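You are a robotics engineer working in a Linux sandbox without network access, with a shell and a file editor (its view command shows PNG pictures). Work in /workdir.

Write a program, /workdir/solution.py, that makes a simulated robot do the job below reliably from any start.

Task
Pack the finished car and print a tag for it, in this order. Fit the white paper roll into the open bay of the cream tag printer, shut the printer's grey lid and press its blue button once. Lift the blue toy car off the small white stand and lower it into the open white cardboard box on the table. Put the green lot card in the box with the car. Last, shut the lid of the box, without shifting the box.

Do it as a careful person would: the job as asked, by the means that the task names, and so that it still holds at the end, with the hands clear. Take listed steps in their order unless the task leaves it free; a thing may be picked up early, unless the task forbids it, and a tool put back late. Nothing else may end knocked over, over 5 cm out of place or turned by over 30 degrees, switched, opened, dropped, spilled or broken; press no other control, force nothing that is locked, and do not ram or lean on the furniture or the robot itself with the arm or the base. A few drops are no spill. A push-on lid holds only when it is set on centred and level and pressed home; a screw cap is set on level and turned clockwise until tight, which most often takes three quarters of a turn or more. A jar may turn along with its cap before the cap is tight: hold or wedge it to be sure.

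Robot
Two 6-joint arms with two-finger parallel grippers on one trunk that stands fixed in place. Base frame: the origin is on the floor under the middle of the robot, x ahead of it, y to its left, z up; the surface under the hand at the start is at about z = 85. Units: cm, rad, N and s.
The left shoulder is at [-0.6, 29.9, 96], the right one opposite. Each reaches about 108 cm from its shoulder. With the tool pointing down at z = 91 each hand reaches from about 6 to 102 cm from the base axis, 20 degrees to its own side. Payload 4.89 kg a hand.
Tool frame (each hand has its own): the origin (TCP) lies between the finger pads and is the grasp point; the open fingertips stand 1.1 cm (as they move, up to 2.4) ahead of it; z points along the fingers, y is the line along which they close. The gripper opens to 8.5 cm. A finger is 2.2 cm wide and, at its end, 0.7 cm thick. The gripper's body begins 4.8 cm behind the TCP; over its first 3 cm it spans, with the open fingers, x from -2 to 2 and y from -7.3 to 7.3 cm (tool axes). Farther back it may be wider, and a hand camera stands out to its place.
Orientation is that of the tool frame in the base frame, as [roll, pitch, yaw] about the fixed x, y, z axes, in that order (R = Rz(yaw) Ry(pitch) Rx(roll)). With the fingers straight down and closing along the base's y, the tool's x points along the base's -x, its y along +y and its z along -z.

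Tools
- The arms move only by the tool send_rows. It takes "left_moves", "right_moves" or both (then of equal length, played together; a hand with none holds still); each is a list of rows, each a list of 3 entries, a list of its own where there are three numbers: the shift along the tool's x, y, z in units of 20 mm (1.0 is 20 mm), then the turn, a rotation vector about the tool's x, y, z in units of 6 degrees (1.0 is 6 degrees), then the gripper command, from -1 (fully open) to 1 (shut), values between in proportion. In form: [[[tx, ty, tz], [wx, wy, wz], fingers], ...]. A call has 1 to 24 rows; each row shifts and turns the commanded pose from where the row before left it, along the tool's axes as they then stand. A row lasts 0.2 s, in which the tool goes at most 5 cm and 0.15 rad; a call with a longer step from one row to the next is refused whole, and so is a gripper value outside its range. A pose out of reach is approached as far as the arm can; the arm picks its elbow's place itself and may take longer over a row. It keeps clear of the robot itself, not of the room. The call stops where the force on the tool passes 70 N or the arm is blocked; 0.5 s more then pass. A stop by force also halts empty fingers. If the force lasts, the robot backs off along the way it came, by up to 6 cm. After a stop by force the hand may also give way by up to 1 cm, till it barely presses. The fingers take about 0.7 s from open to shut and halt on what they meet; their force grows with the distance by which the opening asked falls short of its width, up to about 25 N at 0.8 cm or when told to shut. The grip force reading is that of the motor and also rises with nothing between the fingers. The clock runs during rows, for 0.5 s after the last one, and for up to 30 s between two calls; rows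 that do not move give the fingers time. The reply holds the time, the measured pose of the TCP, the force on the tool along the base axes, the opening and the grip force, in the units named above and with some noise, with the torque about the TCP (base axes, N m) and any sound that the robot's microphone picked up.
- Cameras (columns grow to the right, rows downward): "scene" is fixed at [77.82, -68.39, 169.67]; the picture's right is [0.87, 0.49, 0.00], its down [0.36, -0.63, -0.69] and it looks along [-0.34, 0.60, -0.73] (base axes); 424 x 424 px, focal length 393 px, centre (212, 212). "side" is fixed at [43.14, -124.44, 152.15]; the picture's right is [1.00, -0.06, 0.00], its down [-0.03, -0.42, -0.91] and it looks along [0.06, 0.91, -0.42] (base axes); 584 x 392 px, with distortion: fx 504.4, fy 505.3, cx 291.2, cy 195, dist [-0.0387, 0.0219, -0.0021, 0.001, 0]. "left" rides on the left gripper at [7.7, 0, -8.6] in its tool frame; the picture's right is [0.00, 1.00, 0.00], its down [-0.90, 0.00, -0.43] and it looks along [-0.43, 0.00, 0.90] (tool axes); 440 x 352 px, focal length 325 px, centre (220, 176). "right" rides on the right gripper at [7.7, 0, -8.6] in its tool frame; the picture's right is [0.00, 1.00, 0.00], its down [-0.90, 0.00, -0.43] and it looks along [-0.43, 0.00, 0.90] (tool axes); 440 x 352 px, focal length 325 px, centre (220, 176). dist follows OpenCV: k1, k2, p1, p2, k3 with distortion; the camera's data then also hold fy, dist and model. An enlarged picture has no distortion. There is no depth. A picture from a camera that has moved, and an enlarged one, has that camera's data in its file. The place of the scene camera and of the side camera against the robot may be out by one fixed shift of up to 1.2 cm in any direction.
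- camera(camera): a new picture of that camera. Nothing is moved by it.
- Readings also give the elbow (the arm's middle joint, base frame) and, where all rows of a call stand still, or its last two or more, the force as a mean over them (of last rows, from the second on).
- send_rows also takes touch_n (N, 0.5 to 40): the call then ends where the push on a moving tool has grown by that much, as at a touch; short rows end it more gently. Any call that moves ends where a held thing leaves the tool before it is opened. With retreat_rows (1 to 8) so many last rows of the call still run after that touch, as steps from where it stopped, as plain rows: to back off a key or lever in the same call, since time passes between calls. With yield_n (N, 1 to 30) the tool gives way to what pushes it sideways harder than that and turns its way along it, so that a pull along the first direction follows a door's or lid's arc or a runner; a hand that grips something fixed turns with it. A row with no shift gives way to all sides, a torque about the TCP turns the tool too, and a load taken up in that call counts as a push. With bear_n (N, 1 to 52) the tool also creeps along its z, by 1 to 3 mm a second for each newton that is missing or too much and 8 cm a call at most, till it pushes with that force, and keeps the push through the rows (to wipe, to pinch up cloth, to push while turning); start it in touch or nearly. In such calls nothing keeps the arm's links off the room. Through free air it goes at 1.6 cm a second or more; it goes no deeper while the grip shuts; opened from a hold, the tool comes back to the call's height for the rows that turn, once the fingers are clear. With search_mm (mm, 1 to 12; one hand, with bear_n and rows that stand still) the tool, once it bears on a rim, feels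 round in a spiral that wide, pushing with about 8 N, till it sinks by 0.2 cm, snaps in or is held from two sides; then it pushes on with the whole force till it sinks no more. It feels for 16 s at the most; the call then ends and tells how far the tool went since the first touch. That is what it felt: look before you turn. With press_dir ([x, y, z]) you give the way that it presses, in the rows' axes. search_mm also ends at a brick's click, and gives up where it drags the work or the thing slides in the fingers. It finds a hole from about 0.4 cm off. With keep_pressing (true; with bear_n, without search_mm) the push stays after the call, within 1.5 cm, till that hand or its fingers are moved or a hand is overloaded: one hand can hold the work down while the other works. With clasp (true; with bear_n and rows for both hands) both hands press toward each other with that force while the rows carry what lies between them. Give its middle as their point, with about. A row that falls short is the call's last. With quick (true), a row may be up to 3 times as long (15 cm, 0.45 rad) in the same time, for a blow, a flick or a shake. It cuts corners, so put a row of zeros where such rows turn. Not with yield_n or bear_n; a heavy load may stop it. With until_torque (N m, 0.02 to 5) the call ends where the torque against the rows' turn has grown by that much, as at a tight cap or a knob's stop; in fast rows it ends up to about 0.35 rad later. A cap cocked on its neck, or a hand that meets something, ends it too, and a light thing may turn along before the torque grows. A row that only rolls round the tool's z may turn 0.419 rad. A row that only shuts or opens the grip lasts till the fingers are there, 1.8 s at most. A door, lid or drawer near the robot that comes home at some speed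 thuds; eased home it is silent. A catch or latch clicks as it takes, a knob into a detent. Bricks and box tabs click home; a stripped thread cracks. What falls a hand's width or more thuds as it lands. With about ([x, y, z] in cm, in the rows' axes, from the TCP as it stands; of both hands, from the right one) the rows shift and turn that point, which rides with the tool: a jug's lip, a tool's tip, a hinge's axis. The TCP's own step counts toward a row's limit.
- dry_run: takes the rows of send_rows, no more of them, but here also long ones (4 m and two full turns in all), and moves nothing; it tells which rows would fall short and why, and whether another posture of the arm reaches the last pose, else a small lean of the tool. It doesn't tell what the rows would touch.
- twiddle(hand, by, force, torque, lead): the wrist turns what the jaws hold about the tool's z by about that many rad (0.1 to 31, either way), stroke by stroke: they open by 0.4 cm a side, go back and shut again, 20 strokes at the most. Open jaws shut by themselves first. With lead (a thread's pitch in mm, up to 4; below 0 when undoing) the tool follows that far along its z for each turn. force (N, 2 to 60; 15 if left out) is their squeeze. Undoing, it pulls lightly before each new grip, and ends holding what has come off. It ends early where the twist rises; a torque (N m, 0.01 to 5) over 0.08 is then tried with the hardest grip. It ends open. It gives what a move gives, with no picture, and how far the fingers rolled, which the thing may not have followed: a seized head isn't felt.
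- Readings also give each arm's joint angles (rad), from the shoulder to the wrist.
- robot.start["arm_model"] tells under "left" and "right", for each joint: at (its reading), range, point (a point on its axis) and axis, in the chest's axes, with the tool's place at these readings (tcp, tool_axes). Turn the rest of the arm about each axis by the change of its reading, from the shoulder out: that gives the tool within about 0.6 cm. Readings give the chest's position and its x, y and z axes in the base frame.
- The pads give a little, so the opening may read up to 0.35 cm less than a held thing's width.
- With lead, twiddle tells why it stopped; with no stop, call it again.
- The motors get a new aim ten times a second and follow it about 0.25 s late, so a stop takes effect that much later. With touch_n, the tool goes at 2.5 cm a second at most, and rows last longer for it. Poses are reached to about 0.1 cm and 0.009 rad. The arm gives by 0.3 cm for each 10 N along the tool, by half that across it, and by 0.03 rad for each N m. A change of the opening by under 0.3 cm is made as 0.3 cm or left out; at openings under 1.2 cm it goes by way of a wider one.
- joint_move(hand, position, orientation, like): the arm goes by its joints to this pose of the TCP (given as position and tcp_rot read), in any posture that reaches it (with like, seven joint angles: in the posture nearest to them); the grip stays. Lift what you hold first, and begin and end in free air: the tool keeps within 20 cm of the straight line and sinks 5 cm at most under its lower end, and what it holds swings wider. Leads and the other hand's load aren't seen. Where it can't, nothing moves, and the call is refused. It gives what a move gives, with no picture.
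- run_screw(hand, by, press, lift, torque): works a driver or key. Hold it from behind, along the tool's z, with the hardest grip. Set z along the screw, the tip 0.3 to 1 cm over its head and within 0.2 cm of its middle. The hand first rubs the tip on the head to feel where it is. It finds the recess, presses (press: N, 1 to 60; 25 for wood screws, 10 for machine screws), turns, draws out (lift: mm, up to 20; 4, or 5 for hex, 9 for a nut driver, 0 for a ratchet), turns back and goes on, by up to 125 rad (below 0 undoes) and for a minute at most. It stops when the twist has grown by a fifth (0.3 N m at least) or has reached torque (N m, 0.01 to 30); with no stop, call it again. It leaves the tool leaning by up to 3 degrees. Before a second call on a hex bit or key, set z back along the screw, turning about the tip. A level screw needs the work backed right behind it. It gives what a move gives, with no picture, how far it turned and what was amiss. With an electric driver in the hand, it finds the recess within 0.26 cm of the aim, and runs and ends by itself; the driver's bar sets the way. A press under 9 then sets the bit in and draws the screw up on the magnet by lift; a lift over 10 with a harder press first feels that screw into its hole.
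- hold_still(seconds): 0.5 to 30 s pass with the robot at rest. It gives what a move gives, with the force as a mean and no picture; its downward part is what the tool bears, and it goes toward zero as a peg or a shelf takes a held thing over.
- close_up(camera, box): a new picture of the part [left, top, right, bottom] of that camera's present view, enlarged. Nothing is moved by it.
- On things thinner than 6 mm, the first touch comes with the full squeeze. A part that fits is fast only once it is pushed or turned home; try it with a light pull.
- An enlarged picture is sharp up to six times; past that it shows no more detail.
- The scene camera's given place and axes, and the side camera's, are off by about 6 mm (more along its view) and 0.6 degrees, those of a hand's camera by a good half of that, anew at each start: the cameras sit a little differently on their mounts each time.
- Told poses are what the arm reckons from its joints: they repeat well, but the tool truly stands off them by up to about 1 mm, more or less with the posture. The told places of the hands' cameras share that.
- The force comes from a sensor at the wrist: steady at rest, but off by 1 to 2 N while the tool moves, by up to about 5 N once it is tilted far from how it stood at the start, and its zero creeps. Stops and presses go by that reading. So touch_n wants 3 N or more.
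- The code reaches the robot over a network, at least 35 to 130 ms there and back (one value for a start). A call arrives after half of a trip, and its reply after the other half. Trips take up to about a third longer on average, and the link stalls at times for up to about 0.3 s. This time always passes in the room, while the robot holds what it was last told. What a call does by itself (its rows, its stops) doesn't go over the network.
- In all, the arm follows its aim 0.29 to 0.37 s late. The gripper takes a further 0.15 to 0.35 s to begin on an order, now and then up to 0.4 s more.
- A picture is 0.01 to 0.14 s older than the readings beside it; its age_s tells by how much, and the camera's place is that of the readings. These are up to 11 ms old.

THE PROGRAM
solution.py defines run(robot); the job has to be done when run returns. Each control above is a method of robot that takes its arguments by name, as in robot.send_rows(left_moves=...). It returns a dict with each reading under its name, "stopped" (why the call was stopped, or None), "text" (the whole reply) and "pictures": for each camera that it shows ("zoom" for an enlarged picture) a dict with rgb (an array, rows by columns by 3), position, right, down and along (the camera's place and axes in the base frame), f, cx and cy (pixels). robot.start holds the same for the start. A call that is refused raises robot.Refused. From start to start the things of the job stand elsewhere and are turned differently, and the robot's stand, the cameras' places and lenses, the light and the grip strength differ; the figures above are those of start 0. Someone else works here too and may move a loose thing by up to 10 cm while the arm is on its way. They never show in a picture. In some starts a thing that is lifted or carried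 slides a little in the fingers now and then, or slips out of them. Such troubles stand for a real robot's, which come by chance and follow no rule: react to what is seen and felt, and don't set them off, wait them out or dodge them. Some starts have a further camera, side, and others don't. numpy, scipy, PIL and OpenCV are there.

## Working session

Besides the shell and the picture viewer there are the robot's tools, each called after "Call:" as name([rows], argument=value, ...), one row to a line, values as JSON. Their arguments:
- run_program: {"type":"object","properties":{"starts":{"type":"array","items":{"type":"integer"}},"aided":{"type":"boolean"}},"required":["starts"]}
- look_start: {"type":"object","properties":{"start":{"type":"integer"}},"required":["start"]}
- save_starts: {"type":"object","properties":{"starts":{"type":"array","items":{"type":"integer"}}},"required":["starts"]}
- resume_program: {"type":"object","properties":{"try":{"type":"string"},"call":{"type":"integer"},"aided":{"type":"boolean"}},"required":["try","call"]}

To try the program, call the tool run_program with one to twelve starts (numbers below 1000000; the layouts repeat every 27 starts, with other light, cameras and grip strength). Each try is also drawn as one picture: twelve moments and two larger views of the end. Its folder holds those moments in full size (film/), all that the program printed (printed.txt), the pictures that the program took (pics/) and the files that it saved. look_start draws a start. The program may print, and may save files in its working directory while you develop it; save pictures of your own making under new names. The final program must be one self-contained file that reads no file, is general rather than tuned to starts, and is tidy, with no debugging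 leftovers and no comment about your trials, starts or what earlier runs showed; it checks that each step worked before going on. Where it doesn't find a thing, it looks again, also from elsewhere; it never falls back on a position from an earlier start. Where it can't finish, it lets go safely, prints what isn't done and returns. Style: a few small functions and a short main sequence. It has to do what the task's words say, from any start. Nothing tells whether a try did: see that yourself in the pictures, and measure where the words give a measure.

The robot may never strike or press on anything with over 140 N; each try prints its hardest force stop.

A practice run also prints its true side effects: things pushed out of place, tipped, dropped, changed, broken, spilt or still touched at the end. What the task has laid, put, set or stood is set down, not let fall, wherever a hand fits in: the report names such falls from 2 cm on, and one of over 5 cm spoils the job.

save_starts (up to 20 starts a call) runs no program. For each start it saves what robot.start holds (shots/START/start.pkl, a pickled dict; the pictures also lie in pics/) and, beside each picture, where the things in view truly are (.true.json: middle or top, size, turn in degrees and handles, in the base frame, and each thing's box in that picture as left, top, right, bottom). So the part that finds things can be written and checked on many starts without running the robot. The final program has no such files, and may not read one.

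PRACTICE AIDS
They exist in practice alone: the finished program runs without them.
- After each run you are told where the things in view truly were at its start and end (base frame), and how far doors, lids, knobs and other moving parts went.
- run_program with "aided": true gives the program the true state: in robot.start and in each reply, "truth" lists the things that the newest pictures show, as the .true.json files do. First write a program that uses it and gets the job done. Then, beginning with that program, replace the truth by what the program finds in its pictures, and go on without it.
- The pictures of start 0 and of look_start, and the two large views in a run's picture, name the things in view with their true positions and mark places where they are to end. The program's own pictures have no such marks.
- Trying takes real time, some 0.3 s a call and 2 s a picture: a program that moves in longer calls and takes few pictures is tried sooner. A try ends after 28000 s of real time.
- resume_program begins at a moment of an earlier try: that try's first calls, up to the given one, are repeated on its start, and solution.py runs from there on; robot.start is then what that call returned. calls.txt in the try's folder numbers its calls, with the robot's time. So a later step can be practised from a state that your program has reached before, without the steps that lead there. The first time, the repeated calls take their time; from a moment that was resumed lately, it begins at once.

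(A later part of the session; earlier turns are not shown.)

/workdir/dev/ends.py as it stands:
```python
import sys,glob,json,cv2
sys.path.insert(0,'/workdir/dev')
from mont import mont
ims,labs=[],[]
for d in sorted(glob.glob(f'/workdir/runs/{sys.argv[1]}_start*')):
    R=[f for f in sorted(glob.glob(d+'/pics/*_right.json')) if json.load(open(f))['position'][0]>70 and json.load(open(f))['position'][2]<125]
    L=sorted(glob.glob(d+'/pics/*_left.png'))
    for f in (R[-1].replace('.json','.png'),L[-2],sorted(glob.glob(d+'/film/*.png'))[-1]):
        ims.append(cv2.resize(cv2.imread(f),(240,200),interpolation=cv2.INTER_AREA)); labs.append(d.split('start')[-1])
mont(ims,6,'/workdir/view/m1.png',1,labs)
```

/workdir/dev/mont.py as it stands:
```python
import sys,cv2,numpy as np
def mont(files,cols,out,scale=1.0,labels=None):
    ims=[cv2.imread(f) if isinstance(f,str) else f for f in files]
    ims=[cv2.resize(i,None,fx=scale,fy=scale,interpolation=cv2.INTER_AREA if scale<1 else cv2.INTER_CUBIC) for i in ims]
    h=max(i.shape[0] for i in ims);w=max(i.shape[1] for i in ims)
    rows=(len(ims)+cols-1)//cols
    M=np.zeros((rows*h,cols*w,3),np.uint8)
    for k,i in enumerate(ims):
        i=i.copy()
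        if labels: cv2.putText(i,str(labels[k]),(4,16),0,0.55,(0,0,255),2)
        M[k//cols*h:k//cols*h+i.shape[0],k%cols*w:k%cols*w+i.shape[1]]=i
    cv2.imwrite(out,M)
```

```bash
cd /workdir && md5sum solution.py old/final047.py && ls runs | tail -30 && python3 dev/ends.py 050 && cp view/m1.png view/ends050.png && python3 dev/ends.py 051 && cp view/m1.png view/ends051.png && python3 dev/ends.py 047 && cp view/m1.png view/ends047.png
```

```text
476eac4d3605814a5cf18b41ef244ae9  solution.py
476eac4d3605814a5cf18b41ef244ae9  old/final047.py
046_start80
047_start1001
047_start1003
047_start1005
047_start1007
047_start1009
047_start1011
047_start1013
047_start1015
047_start1017
047_start1019
047_start1021
047_start1023
048_start1007
049_start1007
050_start1000
050_start1002
050_start1004
050_start1006
050_start1008
050_start1010
050_start1012
050_start1014
050_start1016
050_start1018
050_start1020
050_start999
051_start1022
051_start1024
051_start1025
```

View /workdir/view/ends050.png

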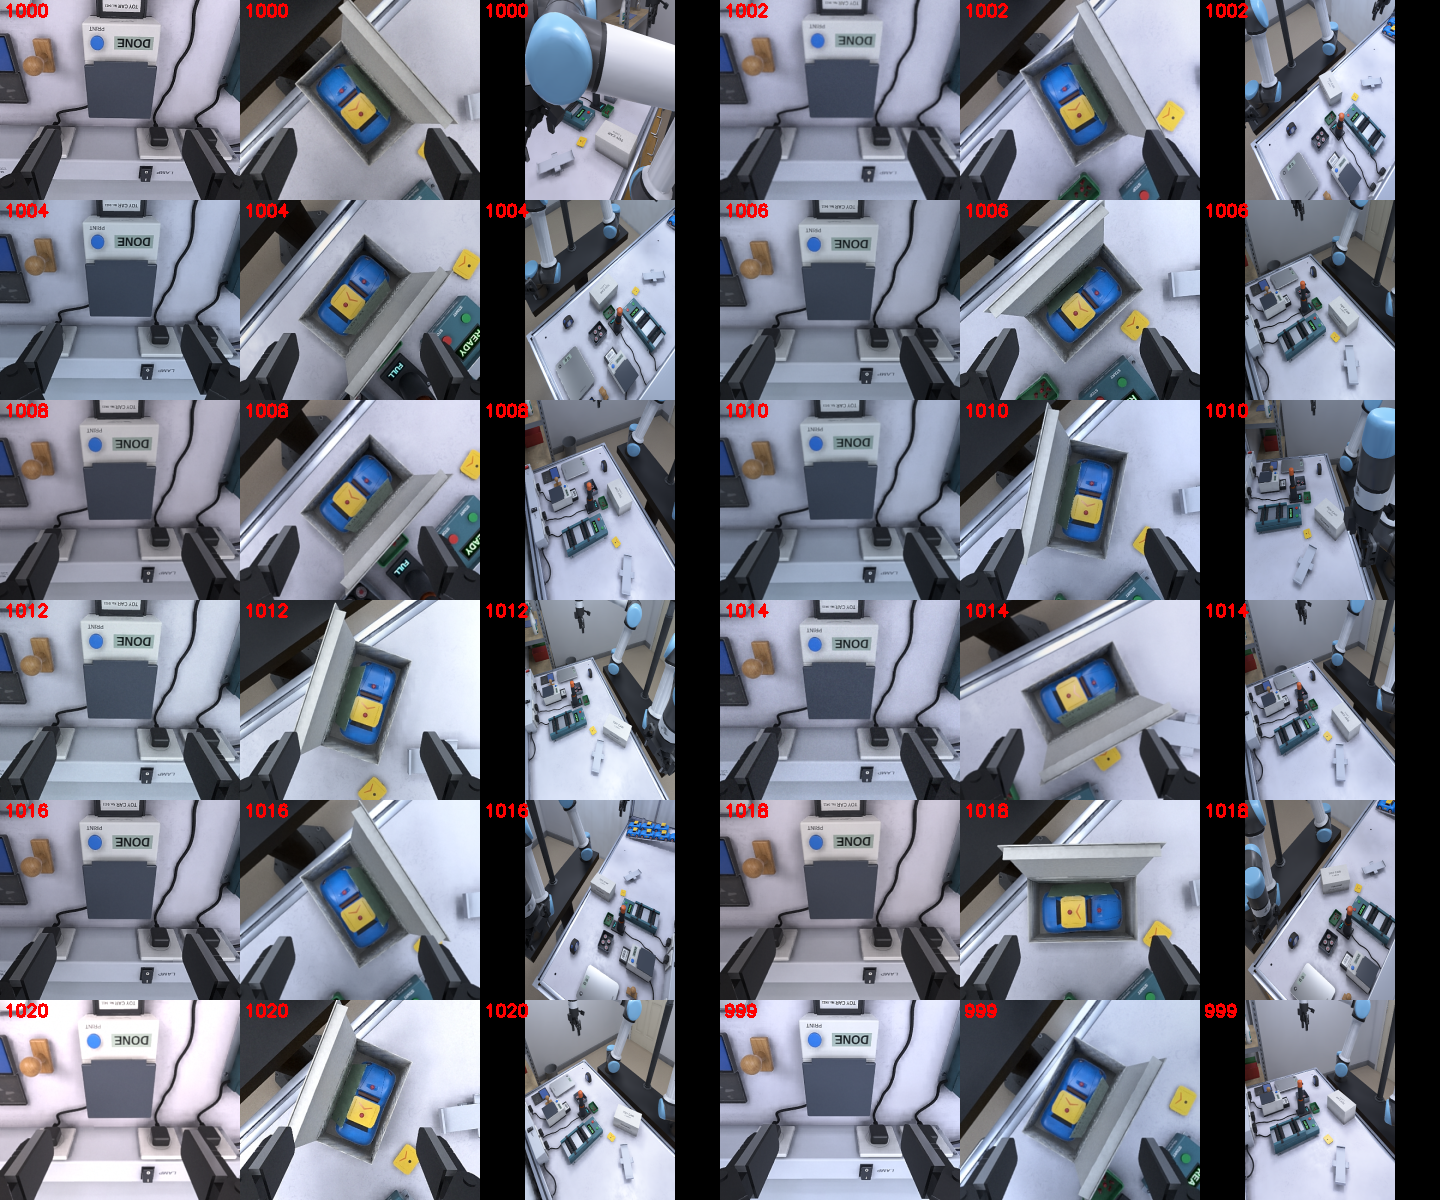

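View /workdir/view/ends051.png

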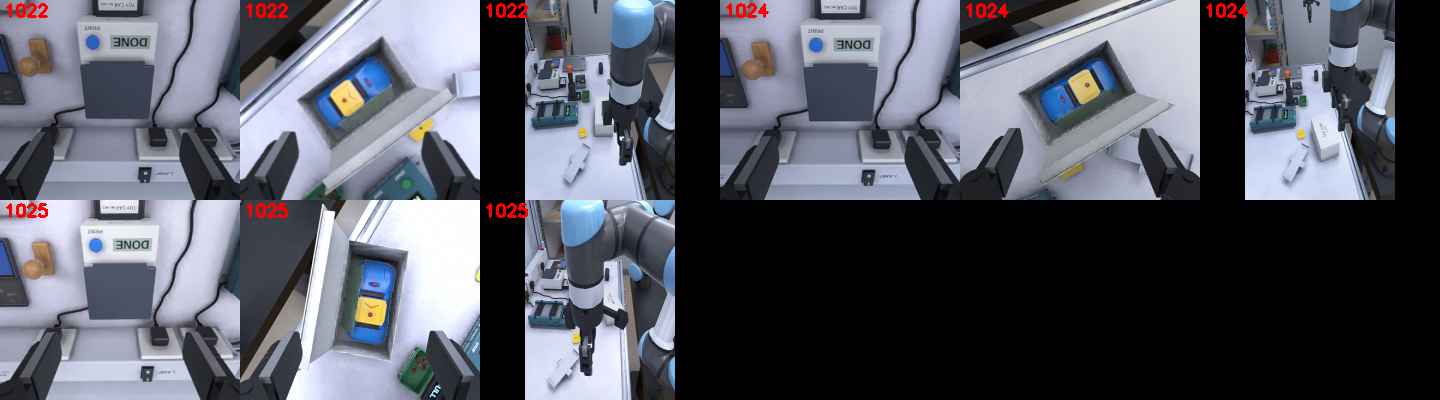

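View /workdir/view/ends047.png

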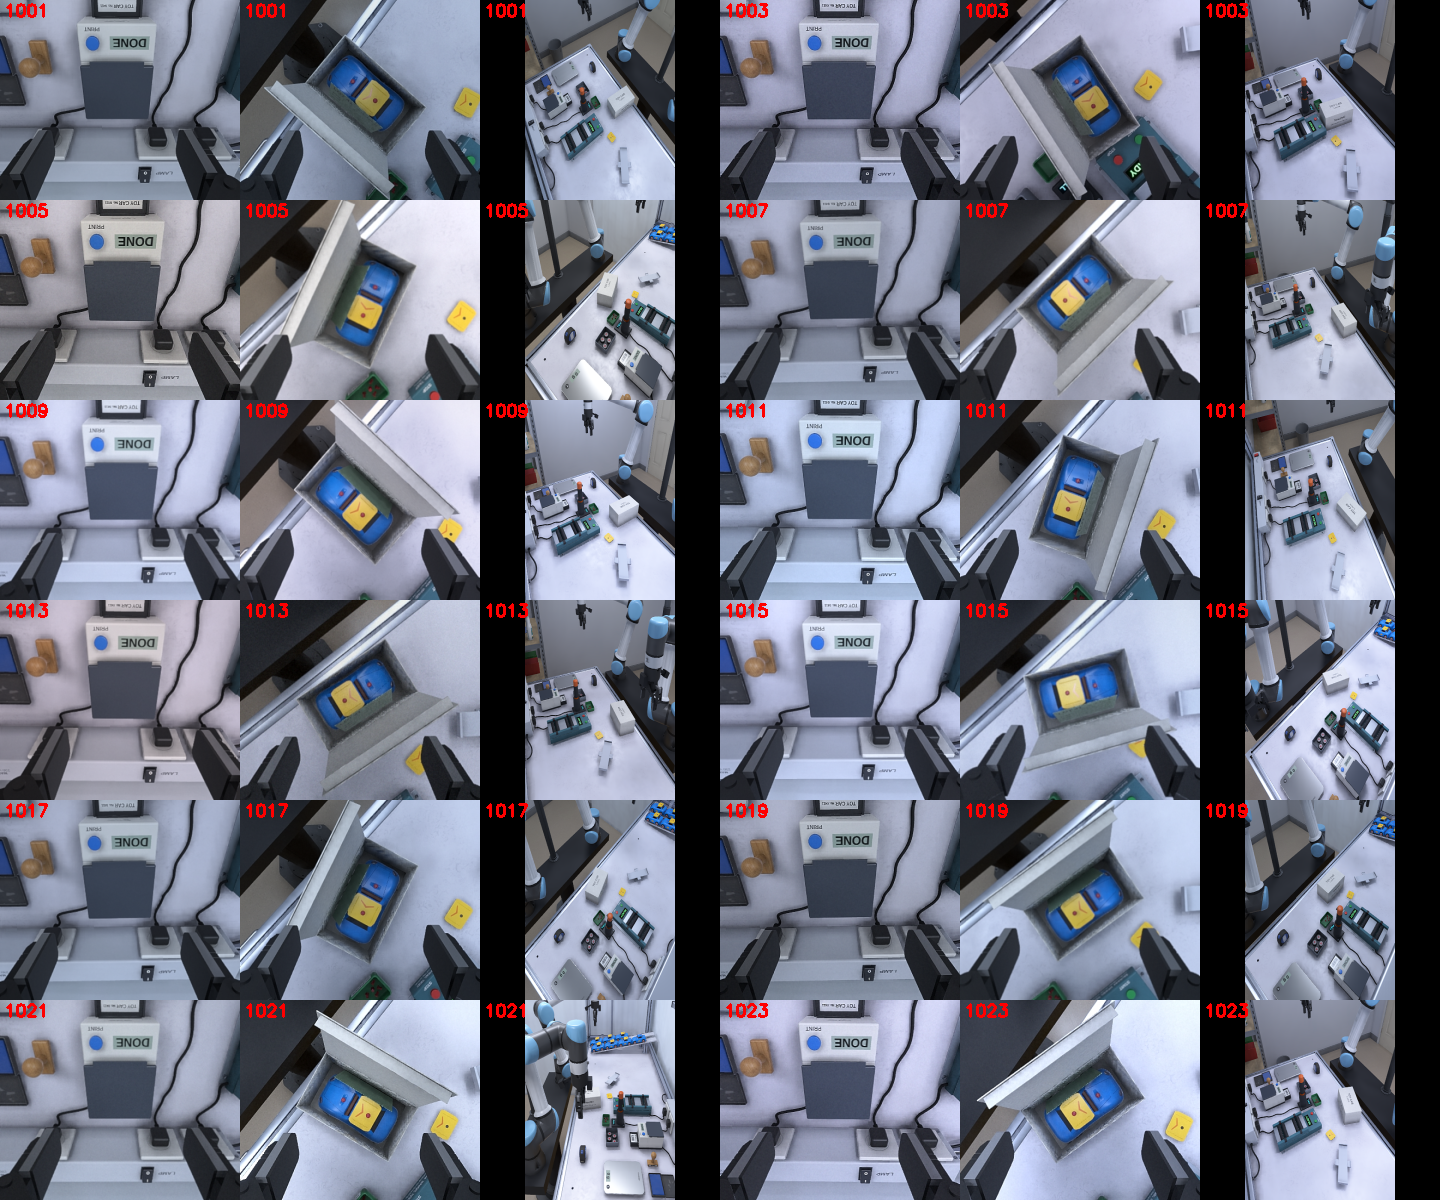

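```bash
cd /workdir && for r in 051_start1025 050_start1004 050_start1014; do echo == $r; ls runs/$r; cat runs/$r/printed.txt; done; wc -l src/*.py
```

```text
== 051_start1025
calls.txt
film
film.png
pics
printed.txt
solution.py
Trouble: the car slipped out of the fingers
Trouble: the car is nowhere in sight
Trouble: the car is nowhere in sight
Trouble: the car is nowhere in sight
All done.
== 050_start1004
calls.txt
film
film.png
pics
printed.txt
solution.py
Trouble: the left hand has no way to get there
Trouble: the left hand didn't get through: out of reach
All done.
== 050_start1014
calls.txt
film
film.png
pics
printed.txt
solution.py
Trouble: the left hand didn't get through: out of reach
All done.
   59 src/a_geom.py
  148 src/b_vision.py
  149 src/c_things.py
  181 src/d_hand.py
   83 src/e_bench.py
  382 src/f_steps.py
 1002 total
```

View /workdir/runs/051_start1025/film.png

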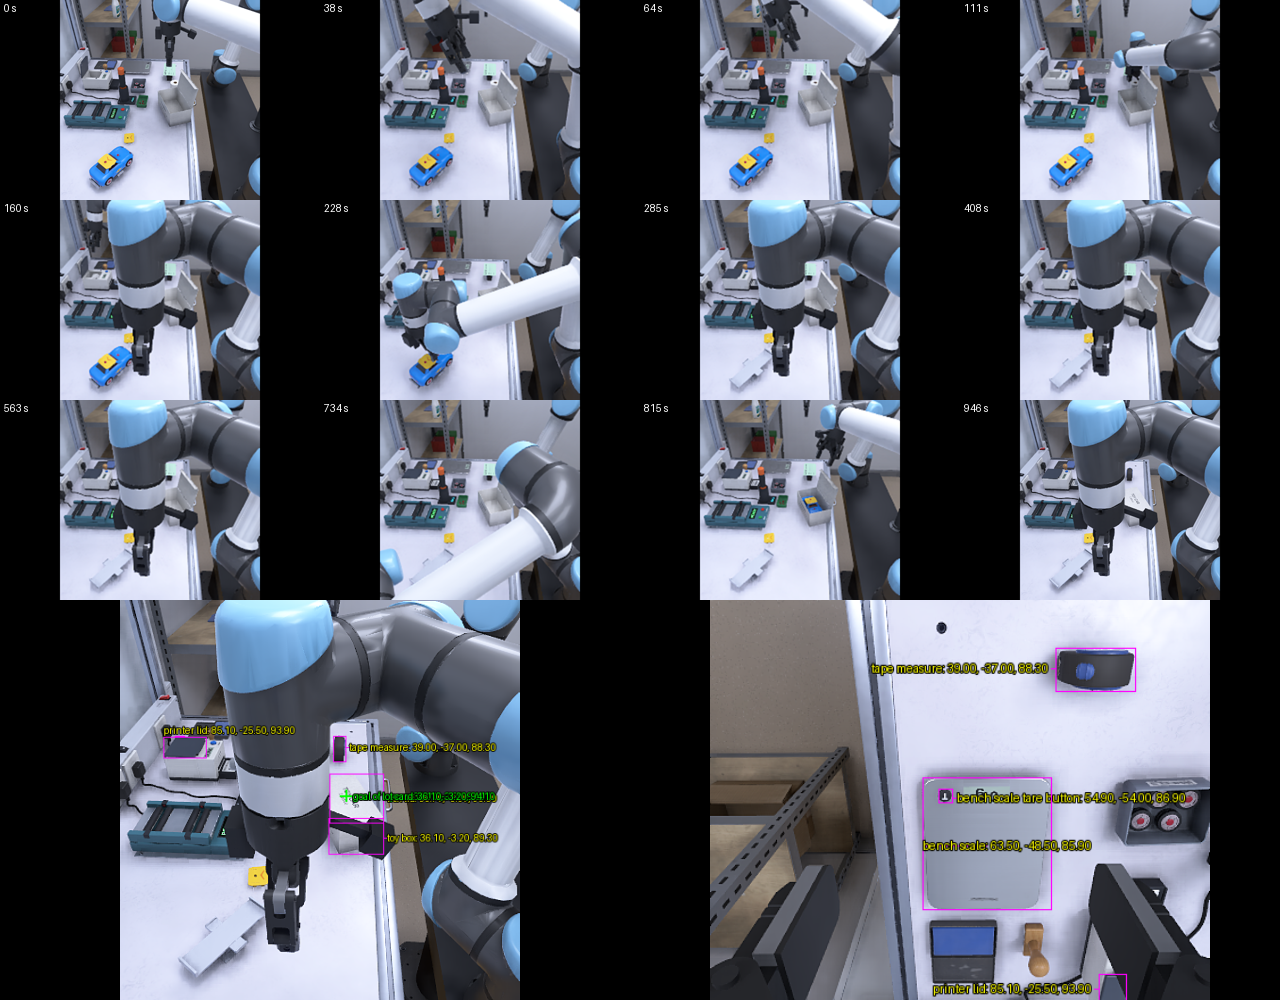

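```bash
cd /workdir && sed -n 1,520p solution.py
```

```text
"""Loads a tag printer, prints a tag, packs a toy car and its lot card into a box and shuts the box.

Things are found by fitting their outlines to the hand cameras' pictures, and each step is checked by a look.
Poses are 4x4 matrices in the base frame; lengths are in cm and angles in degrees.
"""
from collections import namedtuple
from contextlib import suppress
from itertools import cycle

import cv2
import numpy as np
from scipy.spatial.transform import Rotation, Slerp


def shift(x=0.0, y=0.0, z=0.0):
    pose = np.eye(4)
    pose[:3, 3] = x, y, z
    return pose


def turn(axis, degrees):
    pose = np.eye(4)
    pose[:3, :3] = Rotation.from_euler(axis, degrees, degrees=True).as_matrix()
    return pose


def apply(pose, points):
    return np.asarray(points) @ pose[:3, :3].T + pose[:3, 3]


def heading(pose):
    return np.degrees(np.arctan2(pose[1, 0], pose[0, 0]))


def apart(a, b):
    return np.linalg.norm(a[:3, 3] - b[:3, 3])


def raised(pose, height):
    return shift(z=max(0, height - pose[2, 3])) @ pose


def grid(xs, ys, zs):
    return np.stack(np.meshgrid(xs, ys, zs), -1).reshape(-1, 3).astype(float)


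def span(a, b):
    return np.linspace(a, b, int(abs(b - a) / 1.2) + 2)


def block(low, high):
    """Points that fill the space between two corners."""
    return grid(*map(span, low, high))


inv = np.linalg.inv
DOWN = turn("y", 180)
MOUNT = shift(7.7, 0, -8.6) @ turn("y", -25.5) @ turn("z", 90)
TABLE = 85.0


def line(*corners, step=0.7):
    """Points along a polyline, each with its direction."""
    pieces = []
    for a, b in zip(np.array(corners[:-1], float), np.array(corners[1:], float)):
        count = max(2, round(np.linalg.norm(b - a) / step))
        pieces += [(a + (b - a) * (k + 0.5) / count, b - a) for k in range(count)]
    return np.array(pieces)


def rectangle(x0, x1, y0, y1, z, step=0.7, corner=0.0):
    """The four sides of a level rectangle, less its rounded corners."""
    return np.concatenate([line((x0 + corner, y, z), (x1 - corner, y, z), step=step) for y in (y0, y1)]
                          + [line((x, y0 + corner, z), (x, y1 - corner, z), step=step) for x in (x0, x1)])


def circle(x, y, z, radius, count=24):
    angles = np.arange(count) * 2 * np.pi / count
    return np.array([((x + radius * c, y + radius * s, z), (-s, c, 0)) for c, s in zip(np.cos(angles), np.sin(angles))])


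def placed(pose, outline):
    return np.stack([apply(pose, outline[:, 0]), outline[:, 1] @ pose[:3, :3].T], 1)


class View:
    """A picture with its camera's pose, its white-balanced colours and its edges."""

    def __init__(self, picture, pose):
        self.pose, self.f = pose, picture["f"]
        self.centre = np.array([picture["cx"], picture["cy"]]) - 0.5
        rgb = cv2.GaussianBlur(picture["rgb"].astype(np.float32), (0, 0), 0.9)
        level = rgb.min(2)
        white = np.median(rgb[level >= np.percentile(level, 75)], 0)
        self.rgb = rgb / white
        v, u = np.indices(level.shape)
        self.hidden = (v > 225) & (abs(u - self.centre[0]) > 100)
        self.fields = {0: self.trace_edges()}

    def trace_edges(self):
        """Thin edges, each as a vector at twice the angle of its direction."""
        soft = np.sqrt(self.rgb)
        dx, dy = cv2.Sobel(soft, -1, 1, 0) / 8, cv2.Sobel(soft, -1, 0, 1) / 8
        field = np.dstack([(dy * dy - dx * dx).sum(2), -2 * (dx * dy).sum(2)])
        power = np.linalg.norm(field, axis=2) + 1e-12
        strength = np.sqrt(power)
        across = 0.5 * np.arctan2(-field[..., 1], -field[..., 0])
        v, u = np.indices(strength.shape, np.float32)
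        sides = [cv2.remap(strength, u + s * np.cos(across), v + s * np.sin(across), cv2.INTER_LINEAR) for s in (1, -1)]
        grain = np.percentile(strength, 30)
        weight = np.clip((strength - 2 * grain - 0.002) / 0.012, 0, 1) * (strength >= np.maximum(*sides))
        return field * (weight / power)[..., None].astype(np.float32)

    def edges(self, blur):
        if blur not in self.fields:
            self.fields[blur] = cv2.GaussianBlur(self.fields[0], (0, 0), blur) * (2.5 * blur)
            self.fields[blur][self.hidden] = np.nan
        return self.fields[blur]

    def pixels(self, points):
        local = apply(inv(self.pose), points)
        return local[..., :2] / np.maximum(local[..., 2:], 1e-3) * self.f + self.centre

    def hide(self, points):
        """Leaves out what a solid with these corners covers in the picture."""
        if apply(inv(self.pose), points)[:, 2].min() > 1:
            hull = cv2.convexHull(self.pixels(points).astype(np.int32))
            self.hidden |= cv2.fillConvexPoly(np.zeros(self.hidden.shape, np.uint8), hull, 1) > 0

    def shows(self, colour, points):
        """For each point: 1 where the picture has that colour, 0 where it hasn't, nan outside the picture."""
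        u, v = np.moveaxis(np.round(self.pixels(points)).astype(int), -1, 0)
        inside = (u >= 0) & (v >= 0) & (u < self.rgb.shape[1]) & (v < self.rgb.shape[0])
        mask = np.where(self.hidden, np.nan, colour(*np.moveaxis(self.rgb, -1, 0)))
        return np.where(inside, mask[v * inside, u * inside], np.nan)

    def agreement(self, outline, poses, slack):
        """For each pose and outline point: 1 on a like edge, about 0 elsewhere, nan outside the picture."""
        local = (inv(self.pose) @ poses).astype(np.float32)
        points = local[:, :3, :3] @ outline[:, 0].T.astype(np.float32) + local[:, :3, 3:]
        along = local[:, :3, :3] @ outline[:, 1].T.astype(np.float32)
        depth = np.maximum(points[:, 2], 1e-3)
        x, y = points[:, 0] / depth, points[:, 1] / depth
        dx, dy = along[:, 0] - x * along[:, 2], along[:, 1] - y * along[:, 2]
        blur = 2 ** int(np.clip(np.round(np.log2(slack * self.f / np.median(depth) + 1e-6)), 0, 4))
        u, v = x * np.float32(self.f) + np.float32(self.centre[0]), y * np.float32(self.f) + np.float32(self.centre[1])
        edge = cv2.remap(self.edges(blur), u, v, cv2.INTER_LINEAR, borderValue=(np.nan, np.nan))
        return np.clip((edge[..., 0] * (dx * dx - dy * dy) + edge[..., 1] * 2 * dx * dy) / (dx * dx + dy * dy + 1e-9), -0.2, 1)


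def support(outline, poses, views, slack=0.0):
    """How much of the outline lies on edges, from 0 to 1, for each pose."""
    scores = []
    for start in range(0, len(poses), 4000):
        hits = np.hstack([view.agreement(outline, poses[start:start + 4000], slack) for view in views])
        seen = np.maximum(np.isfinite(hits).sum(1), 0.8 * len(outline))
        scores.append(np.nansum(hits, 1) / seen)
    return np.concatenate(scores)


def nudged(pose, steps):
    """The pose after each step of x, y, z and three turns in its own axes."""
    moves = np.tile(np.eye(4), (len(steps), 1, 1))
    moves[:, :3, :3] = Rotation.from_rotvec(steps[:, 3:], degrees=True).as_matrix()
    moves[:, :3, 3] = steps[:, :3]
    return pose @ moves


def fit(outline, pose, spread, views):
    """Slides an outline onto the pictures' edges; gives its pose and its support."""
    random = np.random.default_rng(0)
    lever = np.radians(np.linalg.norm(outline[:, 0] - outline[:, 0].mean(0), axis=1).mean())
    mean, spread = np.zeros(6), np.array(spread, float)
    cover = np.diag(spread ** 2)
    slack = 0.5 * max(spread[:3].max(), spread[3:].max() * lever)
    for _ in range(16):
        steps = random.multivariate_normal(mean, cover, 250, method="eigh")
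        best = steps[np.argsort(-support(outline, nudged(pose, steps), views, slack))[:30]]
        cover = 0.35 * cover + 0.65 * (best - mean).T @ (best - mean) / len(best)
        mean, slack = best.mean(0), slack * 0.72
    pose = nudged(pose, mean[None])
    return pose[0], support(outline, pose, views)[0]


def mirrored(outline):
    """The outline together with its mirror image in y."""
    return np.concatenate([outline, outline * (1, -1, 1)])


OPEN_PADS = mirrored(np.concatenate([
    line((-1.06, 4.25, -1.6), (-1.06, 4.25, 0.5), step=0.2),
    line((-0.6, 4.25, 1.08), (0.6, 4.25, 1.08), step=0.12),
    line((1.0, 4.3, 0.89), (1.0, 4.87, 0.89), step=0.06),
    line((1.1, 4.92, -2.63), (1.1, 4.92, 0.5), step=0.2),
    line((1.1, 4.4, -2.63), (1.1, 4.4, 0.5), step=0.3),
    line((1.1, 4.4, -2.63), (1.1, 4.92, -2.63), step=0.07)]))


def mount_error(pictures):
    """How a hand's camera truly sits on its mount, from where it sees its own open pads."""
    views = [View(picture, np.eye(4)) for picture in pictures]
    for view in views:
        view.hidden[:] = False
    pads = placed(inv(MOUNT), OPEN_PADS)
    tries = [fit(pads, shift(z=depth), (0.3, 0.3, 0.4, 0, 0, 0.3), views) for depth in (-0.8, 0, 0.8)]
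    error, quality = max(tries, key=lambda found: found[1])
    return inv(error) if quality > 0.4 else np.eye(4)


def blue(r, g, b):
    return (b > 1.5 * r + 0.03) & (b > 1.1 * g)


def yellow(r, g, b):
    return (g > 1.4 * b + 0.05) & (r > g) & (r < 1.5 * g)


def orange(r, g, b):
    return (r > 1.5 * g + 0.05) & (g > 1.1 * b)


def green(r, g, b):
    return (g > 1.05 * r) & (g > b) & (g > 0.525 * (r + b)) & (r > 0.2) & (r > 0.7 * g)


def cardboard(r, g, b):
    return (g > 0.15) & (b > 0.84 * r) & (b < (1.09 - 0.125 * g) * r) & (abs(g - r) < 0.06 * r)


def dark(r, g, b):
    return (r < 0.45) & (g < 0.45) & (b < 0.45)


def pale(r, g, b):
    return (r > 0.55) & (g > 0.55) & (b > 0.5)


def paper(r, g, b):
    return (g > 0.97) & (r > 1.035 * b) & (abs(r - g) < 0.04)


# A shape's patch has its colour, and so has its origin, which lies at one of its heights. It looks the same after a
# turn by its period. Step and spread set the search for it, and least is the support that it needs. The origins: on the
# roll's top face or in its middle, on the printer's button, the car's roof, the card's middle and the box's hinge.
Shape = namedtuple("Shape", "outline colour patch heights period step spread least bulk")
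ROLL = Shape(
    outline=np.concatenate([circle(0, 0, 0, 2.9, 36), circle(0, 0, 0, 0.95, 16)]),
    colour=dark, patch=grid(0, 0, 0), heights=(91.0, 92.7, 99.4), period=0, step=0.5, spread=(0.4, 0.4, 0.1, 0, 0, 0), least=0.47,
    bulk=block((-2.9, -2.9, -6), (2.9, 2.9, 0)))
LYING_ROLL = Shape(
    outline=mirrored(np.concatenate([placed(turn("x", 90), circle(0, 0, 3, 2.9, 40)[3:18]),
                                     line((2.9, 0, 0), (2.9, 3, 0), step=0.45), line((-2.9, 0, 0), (-2.9, 3, 0), step=0.45)])),
    colour=paper, patch=grid((-1, 1), (-2, 0, 2), 2.7), heights=(87.9,), period=180, step=0.6, spread=(0.5, 0.5, 0.2, 0, 0, 4),
    least=0.45, bulk=block((-2.9, -3, -2.9), (2.9, 3, 2.9)))
PRINTER = Shape(
    outline=np.concatenate([circle(0, 0, 0, 0.97, 16), circle(4.05, -1.1, -0.5, 0.5, 8), circle(4.05, 8.0, -0.5, 0.5, 8),
                            rectangle(-0.85, 0.95, 2.45, 8.0, -0.5, step=0.5),
                            line((9, -0.15, -0.5), (2.75, -0.15, -0.5), (2.75, 7.05, -0.5), (9, 7.05, -0.5)),
                            line((12, -1.95, -0.5), (-2.4, -1.95, -0.5), (-2.4, 8.85, -0.5), (12, 8.85, -0.5), step=1.0)]),
    colour=blue, patch=grid(0, 0, 0), heights=(93.9,), period=360, step=0.5, spread=(0.4, 0.4, 0.1, 0, 0, 3), least=0.38,
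    bulk=np.vstack([block((-2.4, -2, -8), (12.5, 9, -0.5)), block((11, -2, 0), (12.5, 9, 10))]))
CAR = Shape(
    outline=np.concatenate([rectangle(-2.42, 2.42, -2.88, 2.88, 0, step=0.25, corner=1.0), circle(0.6, 0, 0.3, 0.45, 8),
                            rectangle(-9.9, 6.3, -4.05, 4.05, -3.0, step=0.5, corner=2.0)]),
    colour=yellow, patch=grid((-1.5, 0, 1.5), (-1.8, 1.8), 0), heights=(94.2, 91.4), period=360, step=0.7,
    spread=(0.5, 0.5, 0.3, 0, 0, 4), least=0.35, bulk=block((-10.1, -4.2, -6.2), (6.4, 4.2, 0)))
CARD = Shape(
    outline=rectangle(-6.35, 6.35, -3.8, 3.8, 0, step=0.5),
    colour=green, patch=grid((-5, -2, 2, 5), (-2.6, 0, 2.6), 0), heights=(85.1, 87.3, 89.5, 91.7, 93.9), period=180, step=1.0,
    spread=(0.7, 0.7, 1.0, 3, 5, 4), least=0.35, bulk=block((-6.4, -3.8, 0), (6.4, 3.8, 0)))
FLAT_CARD = CARD._replace(heights=(85.1,), spread=(0.7, 0.7, 0, 0, 0, 4))
CARD_REST = CARD._replace(bulk=block((-3.7, -2.1, -6.5), (3.7, 2.1, -0.5)))
DRIVER = Shape(
    outline=circle(0, 0, 0, 1.7, 24),
    colour=orange, patch=grid(0, 0, 0), heights=(105.0,), period=0, step=0.5, spread=(0.4, 0.4, 0, 0, 0, 0), least=0.2,
    bulk=block((-2, -2, -18), (2, 2, 1.5)))
BOX_LID = np.concatenate([line((-9.75, 0, 0), (-9.75, -11.1, 0), (9.75, -11.1, 0), (9.75, 0, 0), step=1.0),
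                          line((-9, -11.4, -1.7), (9, -11.4, -1.7), step=1.0)])


def open_box(lid):
    """The box with its lid at that angle."""
    swing = turn("x", -lid)
    outline = np.concatenate([rectangle(-9.7, 9.7, -11.1, -0.3, -0.25), placed(swing, BOX_LID)])
    patch = np.vstack([grid((-8, -3, 3, 8), (-9.7, -1.5), -1), grid((-8, 8), -5.6, -1),
                       apply(swing, grid((-8, -3, 3, 8), (-3, -6, -9), 0))])
    cover = np.vstack([block((-9.8, -11.2, 0), (9.8, 0, 0)), block((-9, -11.1, -2), (9, -11.1, -1))])
    bulk = np.vstack([block((-9.8, -11.2, -8.6), (9.8, 0, 0)), apply(swing, cover)])
    return Shape(outline, cardboard, patch, heights=(93.7,), period=360, step=1.5, spread=(0.8, 0.8, 0, 0, 0, 4), least=0.3, bulk=bulk)


def share(colour, points, views):
    """Of the points along the last axis but one, the share that the pictures show in that colour."""
    votes = np.concatenate([view.shows(colour, points) for view in views], -1)
    return np.nansum(votes, -1) / np.maximum(np.isfinite(votes).sum(-1), 0.7 * points.shape[-2])


def tint(shape, poses, views):
    return share(shape.colour, shape.patch @ poses[:, :3, :3].transpose(0, 2, 1) + poses[:, None, :3, 3], views)


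def find(shape, views, near=(62, 0), within=75):
    """The pose at which the pictures show the shape best, with its support."""
    offsets = np.arange(-within, within, shape.step)
    spots = grid(near[0] + offsets, near[1] + offsets, shape.heights)
    spots = spots[(np.hypot(*(spots[:, :2] - near[:2]).T) < within) & (share(shape.colour, spots[:, None], views) > 0.4)]
    poses = np.array([turn("z", yaw) for yaw in range(0, max(shape.period, 1), 9)], np.float32)[None].repeat(len(spots), 0)
    poses[..., :3, 3] = spots[:, None]
    poses = poses.reshape(-1, 4, 4)
    tints = tint(shape, poses, views)
    poses, tints = poses[tints > 0.4], tints[tints > 0.4]
    if not len(poses):
        return None, 0
    scores = tints ** 2 * support(shape.outline[::2], poses, views, 0.5 * shape.step)
    found = []
    for _ in range(6):
        start = poses[np.argmax(scores)].astype(float)
        pose, quality = fit(shape.outline, start, shape.spread, views)
        found.append((pose, quality * min(1, 0.2 + tint(shape, pose[None], views)[0])))
        scores[(np.linalg.norm(poses[:, :3, 3] - start[:3, 3], axis=1) < 2) & (poses[:, :3, 0] @ start[:3, 0] > 0.95)] = -1
    return max(found, key=lambda result: result[1])


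class Mishap(Exception):
    """A step went wrong in a way that a new try may put right."""


class Thing:
    """A thing on the table: the shapes that it may show and, while that is known, its pose."""

    def __init__(self, name, *shapes):
        self.name, self.shapes, self.shape, self.pose = name, shapes, shapes[0], None

    def search(self, views):
        for shape in self.shapes:
            pose, quality = find(shape, views)
            if self.pose is None and quality > shape.least:
                self.shape, self.pose = shape, pose

    def sight(self, *views):
        """Where the pictures show it, at or near its last place."""
        pose, quality = fit(self.shape.outline, self.pose, np.multiply(self.shape.spread, 0.7), views)
        if quality > 0.65:
            return pose
        elsewhere, better = find(self.shape, views, self.pose[:2, 3], 13)
        if better > max(quality + 0.1, self.shape.least):
            return elsewhere
        if quality < 0.8 * self.shape.least:
            self.pose = None
            raise Mishap(f"the {self.name} is no longer in sight")
        return pose

    def check(self, *views):
        """Takes its pose anew from the pictures; tells how far it has moved."""
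        before, self.pose = self.pose, self.sight(*views)
        return apart(before, self.pose)


# What a hand holds, its pose in the tool's frame and its width between the fingers.
Load = namedtuple("Load", "thing seat width")
OPEN = 8.5


def aimed(point, distance, bearing=0, pitch=0):
    """The tool's pose at which its camera looks at a point, pitched from straight down toward a bearing."""
    camera = shift(*point) @ turn("z", bearing) @ turn("y", -pitch) @ DOWN @ shift(z=-distance) @ turn("z", 90)
    return camera @ inv(MOUNT)


def solids(opening):
    """The gripper as blocks in its own frame: fingers, links, body, wrist, camera and plug."""
    fingers, links = opening / 2 + 1.3, 6.1 + 0.14 * opening
    return np.array([[(-1.1, -fingers, -3), (1.1, fingers, 2.4 - 0.018 * opening ** 2)], [(-2, -links, -8.5), (2, links, -2.6)],
                     [(-3.8, -3.8, -15), (3.8, 3.8, -8)], [(-6, -6, -30), (6, 6, -15)],
                     [(3, -4, -12), (9.8, 4, -7.5)], [(-6.4, -2.5, -14), (-3, 2.5, -9)]])


class Hand:
    """One arm with its gripper and its camera."""

    def __init__(self, robot, side):
        self.robot, self.side, self.sign = robot, side, 1 if side == "left" else -1
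        self.opening, self.load, self.other, self.clicks = OPEN, None, None, 0
        self.correction = mount_error([robot.start["pictures"][side], robot.camera(camera=side)["pictures"][side]])
        self.note(robot.start)

    def note(self, reply):
        self.width = reply[self.side + "_gripper_width"]
        self.pose = shift(*reply[self.side + "_position"])
        self.pose[:3, :3] = Rotation.from_euler("xyz", reply[self.side + "_tcp_rot"]).as_matrix()

    def mind_load(self, reply):
        slipped = f"({self.side} hand): the held thing left" in (reply["stopped"] or "")
        if self.load and (slipped or reply[self.side + "_gripper_width"] < self.load.width - 1):
            lost, self.load = self.load, None
            raise Mishap(f"the {lost.thing.name} slipped out of the fingers")

    def bearing(self, point):
        """The direction in which the arm stretches to a point."""
        return np.degrees(np.arctan2(point[1] - 42 * self.sign, point[0] - 6))

    def split(self, pose):
        """The tool's lean, and its yaw as the wrist has to take it: within half a turn of the arm's direction."""
        arm = self.bearing(pose[:3, 3])
        rotation = Rotation.from_matrix((pose @ DOWN)[:3, :3])
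        yaw = (2 * np.degrees(np.arctan2(*rotation.as_quat()[2:])) - arm + 180) % 360 - 180 + arm
        return rotation * Rotation.from_euler("z", -yaw, degrees=True), yaw

    def twist(self, pose):
        return abs(self.split(pose)[1] - self.bearing(pose[:3, 3]))

    def path(self, goals, pace, origin=None):
        """Poses on straight lines through the goals, eased at each and at most pace cm apart."""
        poses = []
        for start, goal in zip([self.pose if origin is None else origin, *goals], goals):
            (lean0, yaw0), (lean1, yaw1) = self.split(start), self.split(goal)
            angle = abs(yaw1 - yaw0) + np.degrees((lean0.inv() * lean1).magnitude())
            count = int(np.ceil(1.5 * max(apart(start, goal) / pace, angle / 8, 0.1)))
            leans = Slerp([0, 1], Rotation.concatenate([lean0, lean1]))
            for t in np.arange(1, count + 1) / count:
                s = min(t * t * (3 - 2 * t), 1)
                pose = shift(*start[:3, 3] + s * (goal - start)[:3, 3])
                pose[:3, :3] = leans(s).as_matrix()
                poses.append(pose @ turn("z", yaw0 + s * (yaw1 - yaw0)) @ DOWN)
        return poses

    def rows(self, poses):
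        steps = inv(np.array([self.pose, *poses[:-1]])) @ np.array(poses)
        turns = Rotation.from_matrix(steps[:, :3, :3]).as_rotvec(degrees=True) / 6
        return [[(step[:3, 3] / 2).tolist(), spin.tolist(), 1 - 2 * self.opening / OPEN] for step, spin in zip(steps, turns)]

    def follow(self, poses, **options):
        """Moves through the poses; tells why it was stopped, if it was."""
        rows = self.rows(poses)
        for first in range(0, len(rows), 24):
            reply = self.robot.send_rows(**{self.side + "_moves": rows[first:first + 24]}, **options)
            self.note(reply)
            self.clicks += "click" in reply["text"].partition("heard:")[2]
            self.mind_load(reply)
            self.other.mind_load(reply)
            if reply["stopped"]:
                return reply["stopped"]

    def move(self, *goals, pace=4.5, **options):
        stopped = self.follow(self.path(goals, pace) + [goals[-1]], **options)
        if stopped or apart(self.pose, goals[-1]) > 0.6:
            raise Mishap(f"the {self.side} hand didn't get through: {stopped or 'out of reach'}")

    def touch(self, goal, force):
        """Creeps toward the goal till it meets something; tells how far short it ended."""
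        self.follow(self.path([goal], 0.5), touch_n=force)
        return apart(self.pose, goal)

    def blocks(self):
        """The gripper and its load as blocks in the tool's frame."""
        bulk = apply(self.load.seat, self.load.thing.shape.bulk) if self.load else np.zeros((1, 3))
        return np.vstack([solids(self.width), [[bulk.min(0), bulk.max(0)]]])

    def way(self, goal):
        """Up till all on the table is cleared, across, and down to the goal; a load keeps well inside the table's edge."""
        start, end = (raised(pose, 109.5 + self.blocks()[..., 2].max()) for pose in (self.pose, goal))
        inside = [shift(max(0, 42 - (pose @ self.load.seat)[0, 3])) @ pose for pose in (start, end) if self.load and apart(start, end) > 20]
        return [start, *inside, end, goal]

    def travel(self, goal):
        self.move(*self.way(goal), pace=3.5 if self.load else 4.5)

    def reaches(self, route):
        poses = self.path(self.way(route[0]) + route[1:], 30)
        poses = poses[::-(len(poses) // 24 + 1)][::-1]
        return "every row is in reach" in self.robot.dry_run(**{self.side + "_moves": self.rows(poses)})["text"]

    def choose(self, options, route=lambda option: option):
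        """The first of the options whose route the arm can take."""
        for option in options:
            if self.reaches(route(option)):
                return option
        raise Mishap(f"the {self.side} hand has no way to get there")

    def grip(self, opening):
        self.opening = min(opening, OPEN)
        self.follow([self.pose])

    def take(self, thing, pose, width):
        self.grip(0)
        if abs(self.width - width) > 0.4:
            raise Mishap(f"the fingers missed the {thing.name}")
        self.load, thing.pose = Load(thing, inv(self.pose) @ pose, width), None

    def ease_off(self, points):
        """Lifts the load just off its place, and a little aside if it would graze a neighbour on its way up."""
        def room(pose):
            return min(clearance([shift(z=up) @ pose for up in range(7)], self.blocks(), points), 1)

        self.move(max([shift(x, y, 0.5) @ self.pose for x, y in ((0, 0), (1.5, 0), (0, 1.5), (-1.5, 0), (0, -1.5))], key=room), pace=0.5)

    def release(self, opening):
        self.load = None
        self.grip(opening)

    def see(self, with_load=False):
        """A view from the hand's camera that leaves out the other hand and, unless asked for, what that holds."""
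        picture = self.robot.camera(camera=self.side)["pictures"][self.side]
        pose = shift(*picture["position"])
        pose[:3, :3] = Rotation.from_matrix(np.transpose([picture[axis] for axis in ("right", "down", "along")])).as_matrix()
        view = View(picture, pose @ self.correction)
        for corners in self.other.blocks()[:-1 if with_load else None]:
            view.hide(apply(self.other.pose, grid(*corners.T)))
        return view

    def look(self, point, distance, bearings, pitch):
        """Looks at a point along the first of the bearings that the arm can take."""
        self.travel(self.choose([aimed(point, distance, bearing, pitch) for bearing in bearings], lambda pose: [pose]))
        return self.see()

    def look_down(self, point, aside=0):
        """Looks straight down on a point, turned aside from the arm's direction as far as asked or as it can."""
        return self.look(point, 32, self.bearing(point) + np.array([aside, aside * 0.6, 0, 50, -50]), 0)

    def reseat(self, outline, views):
```

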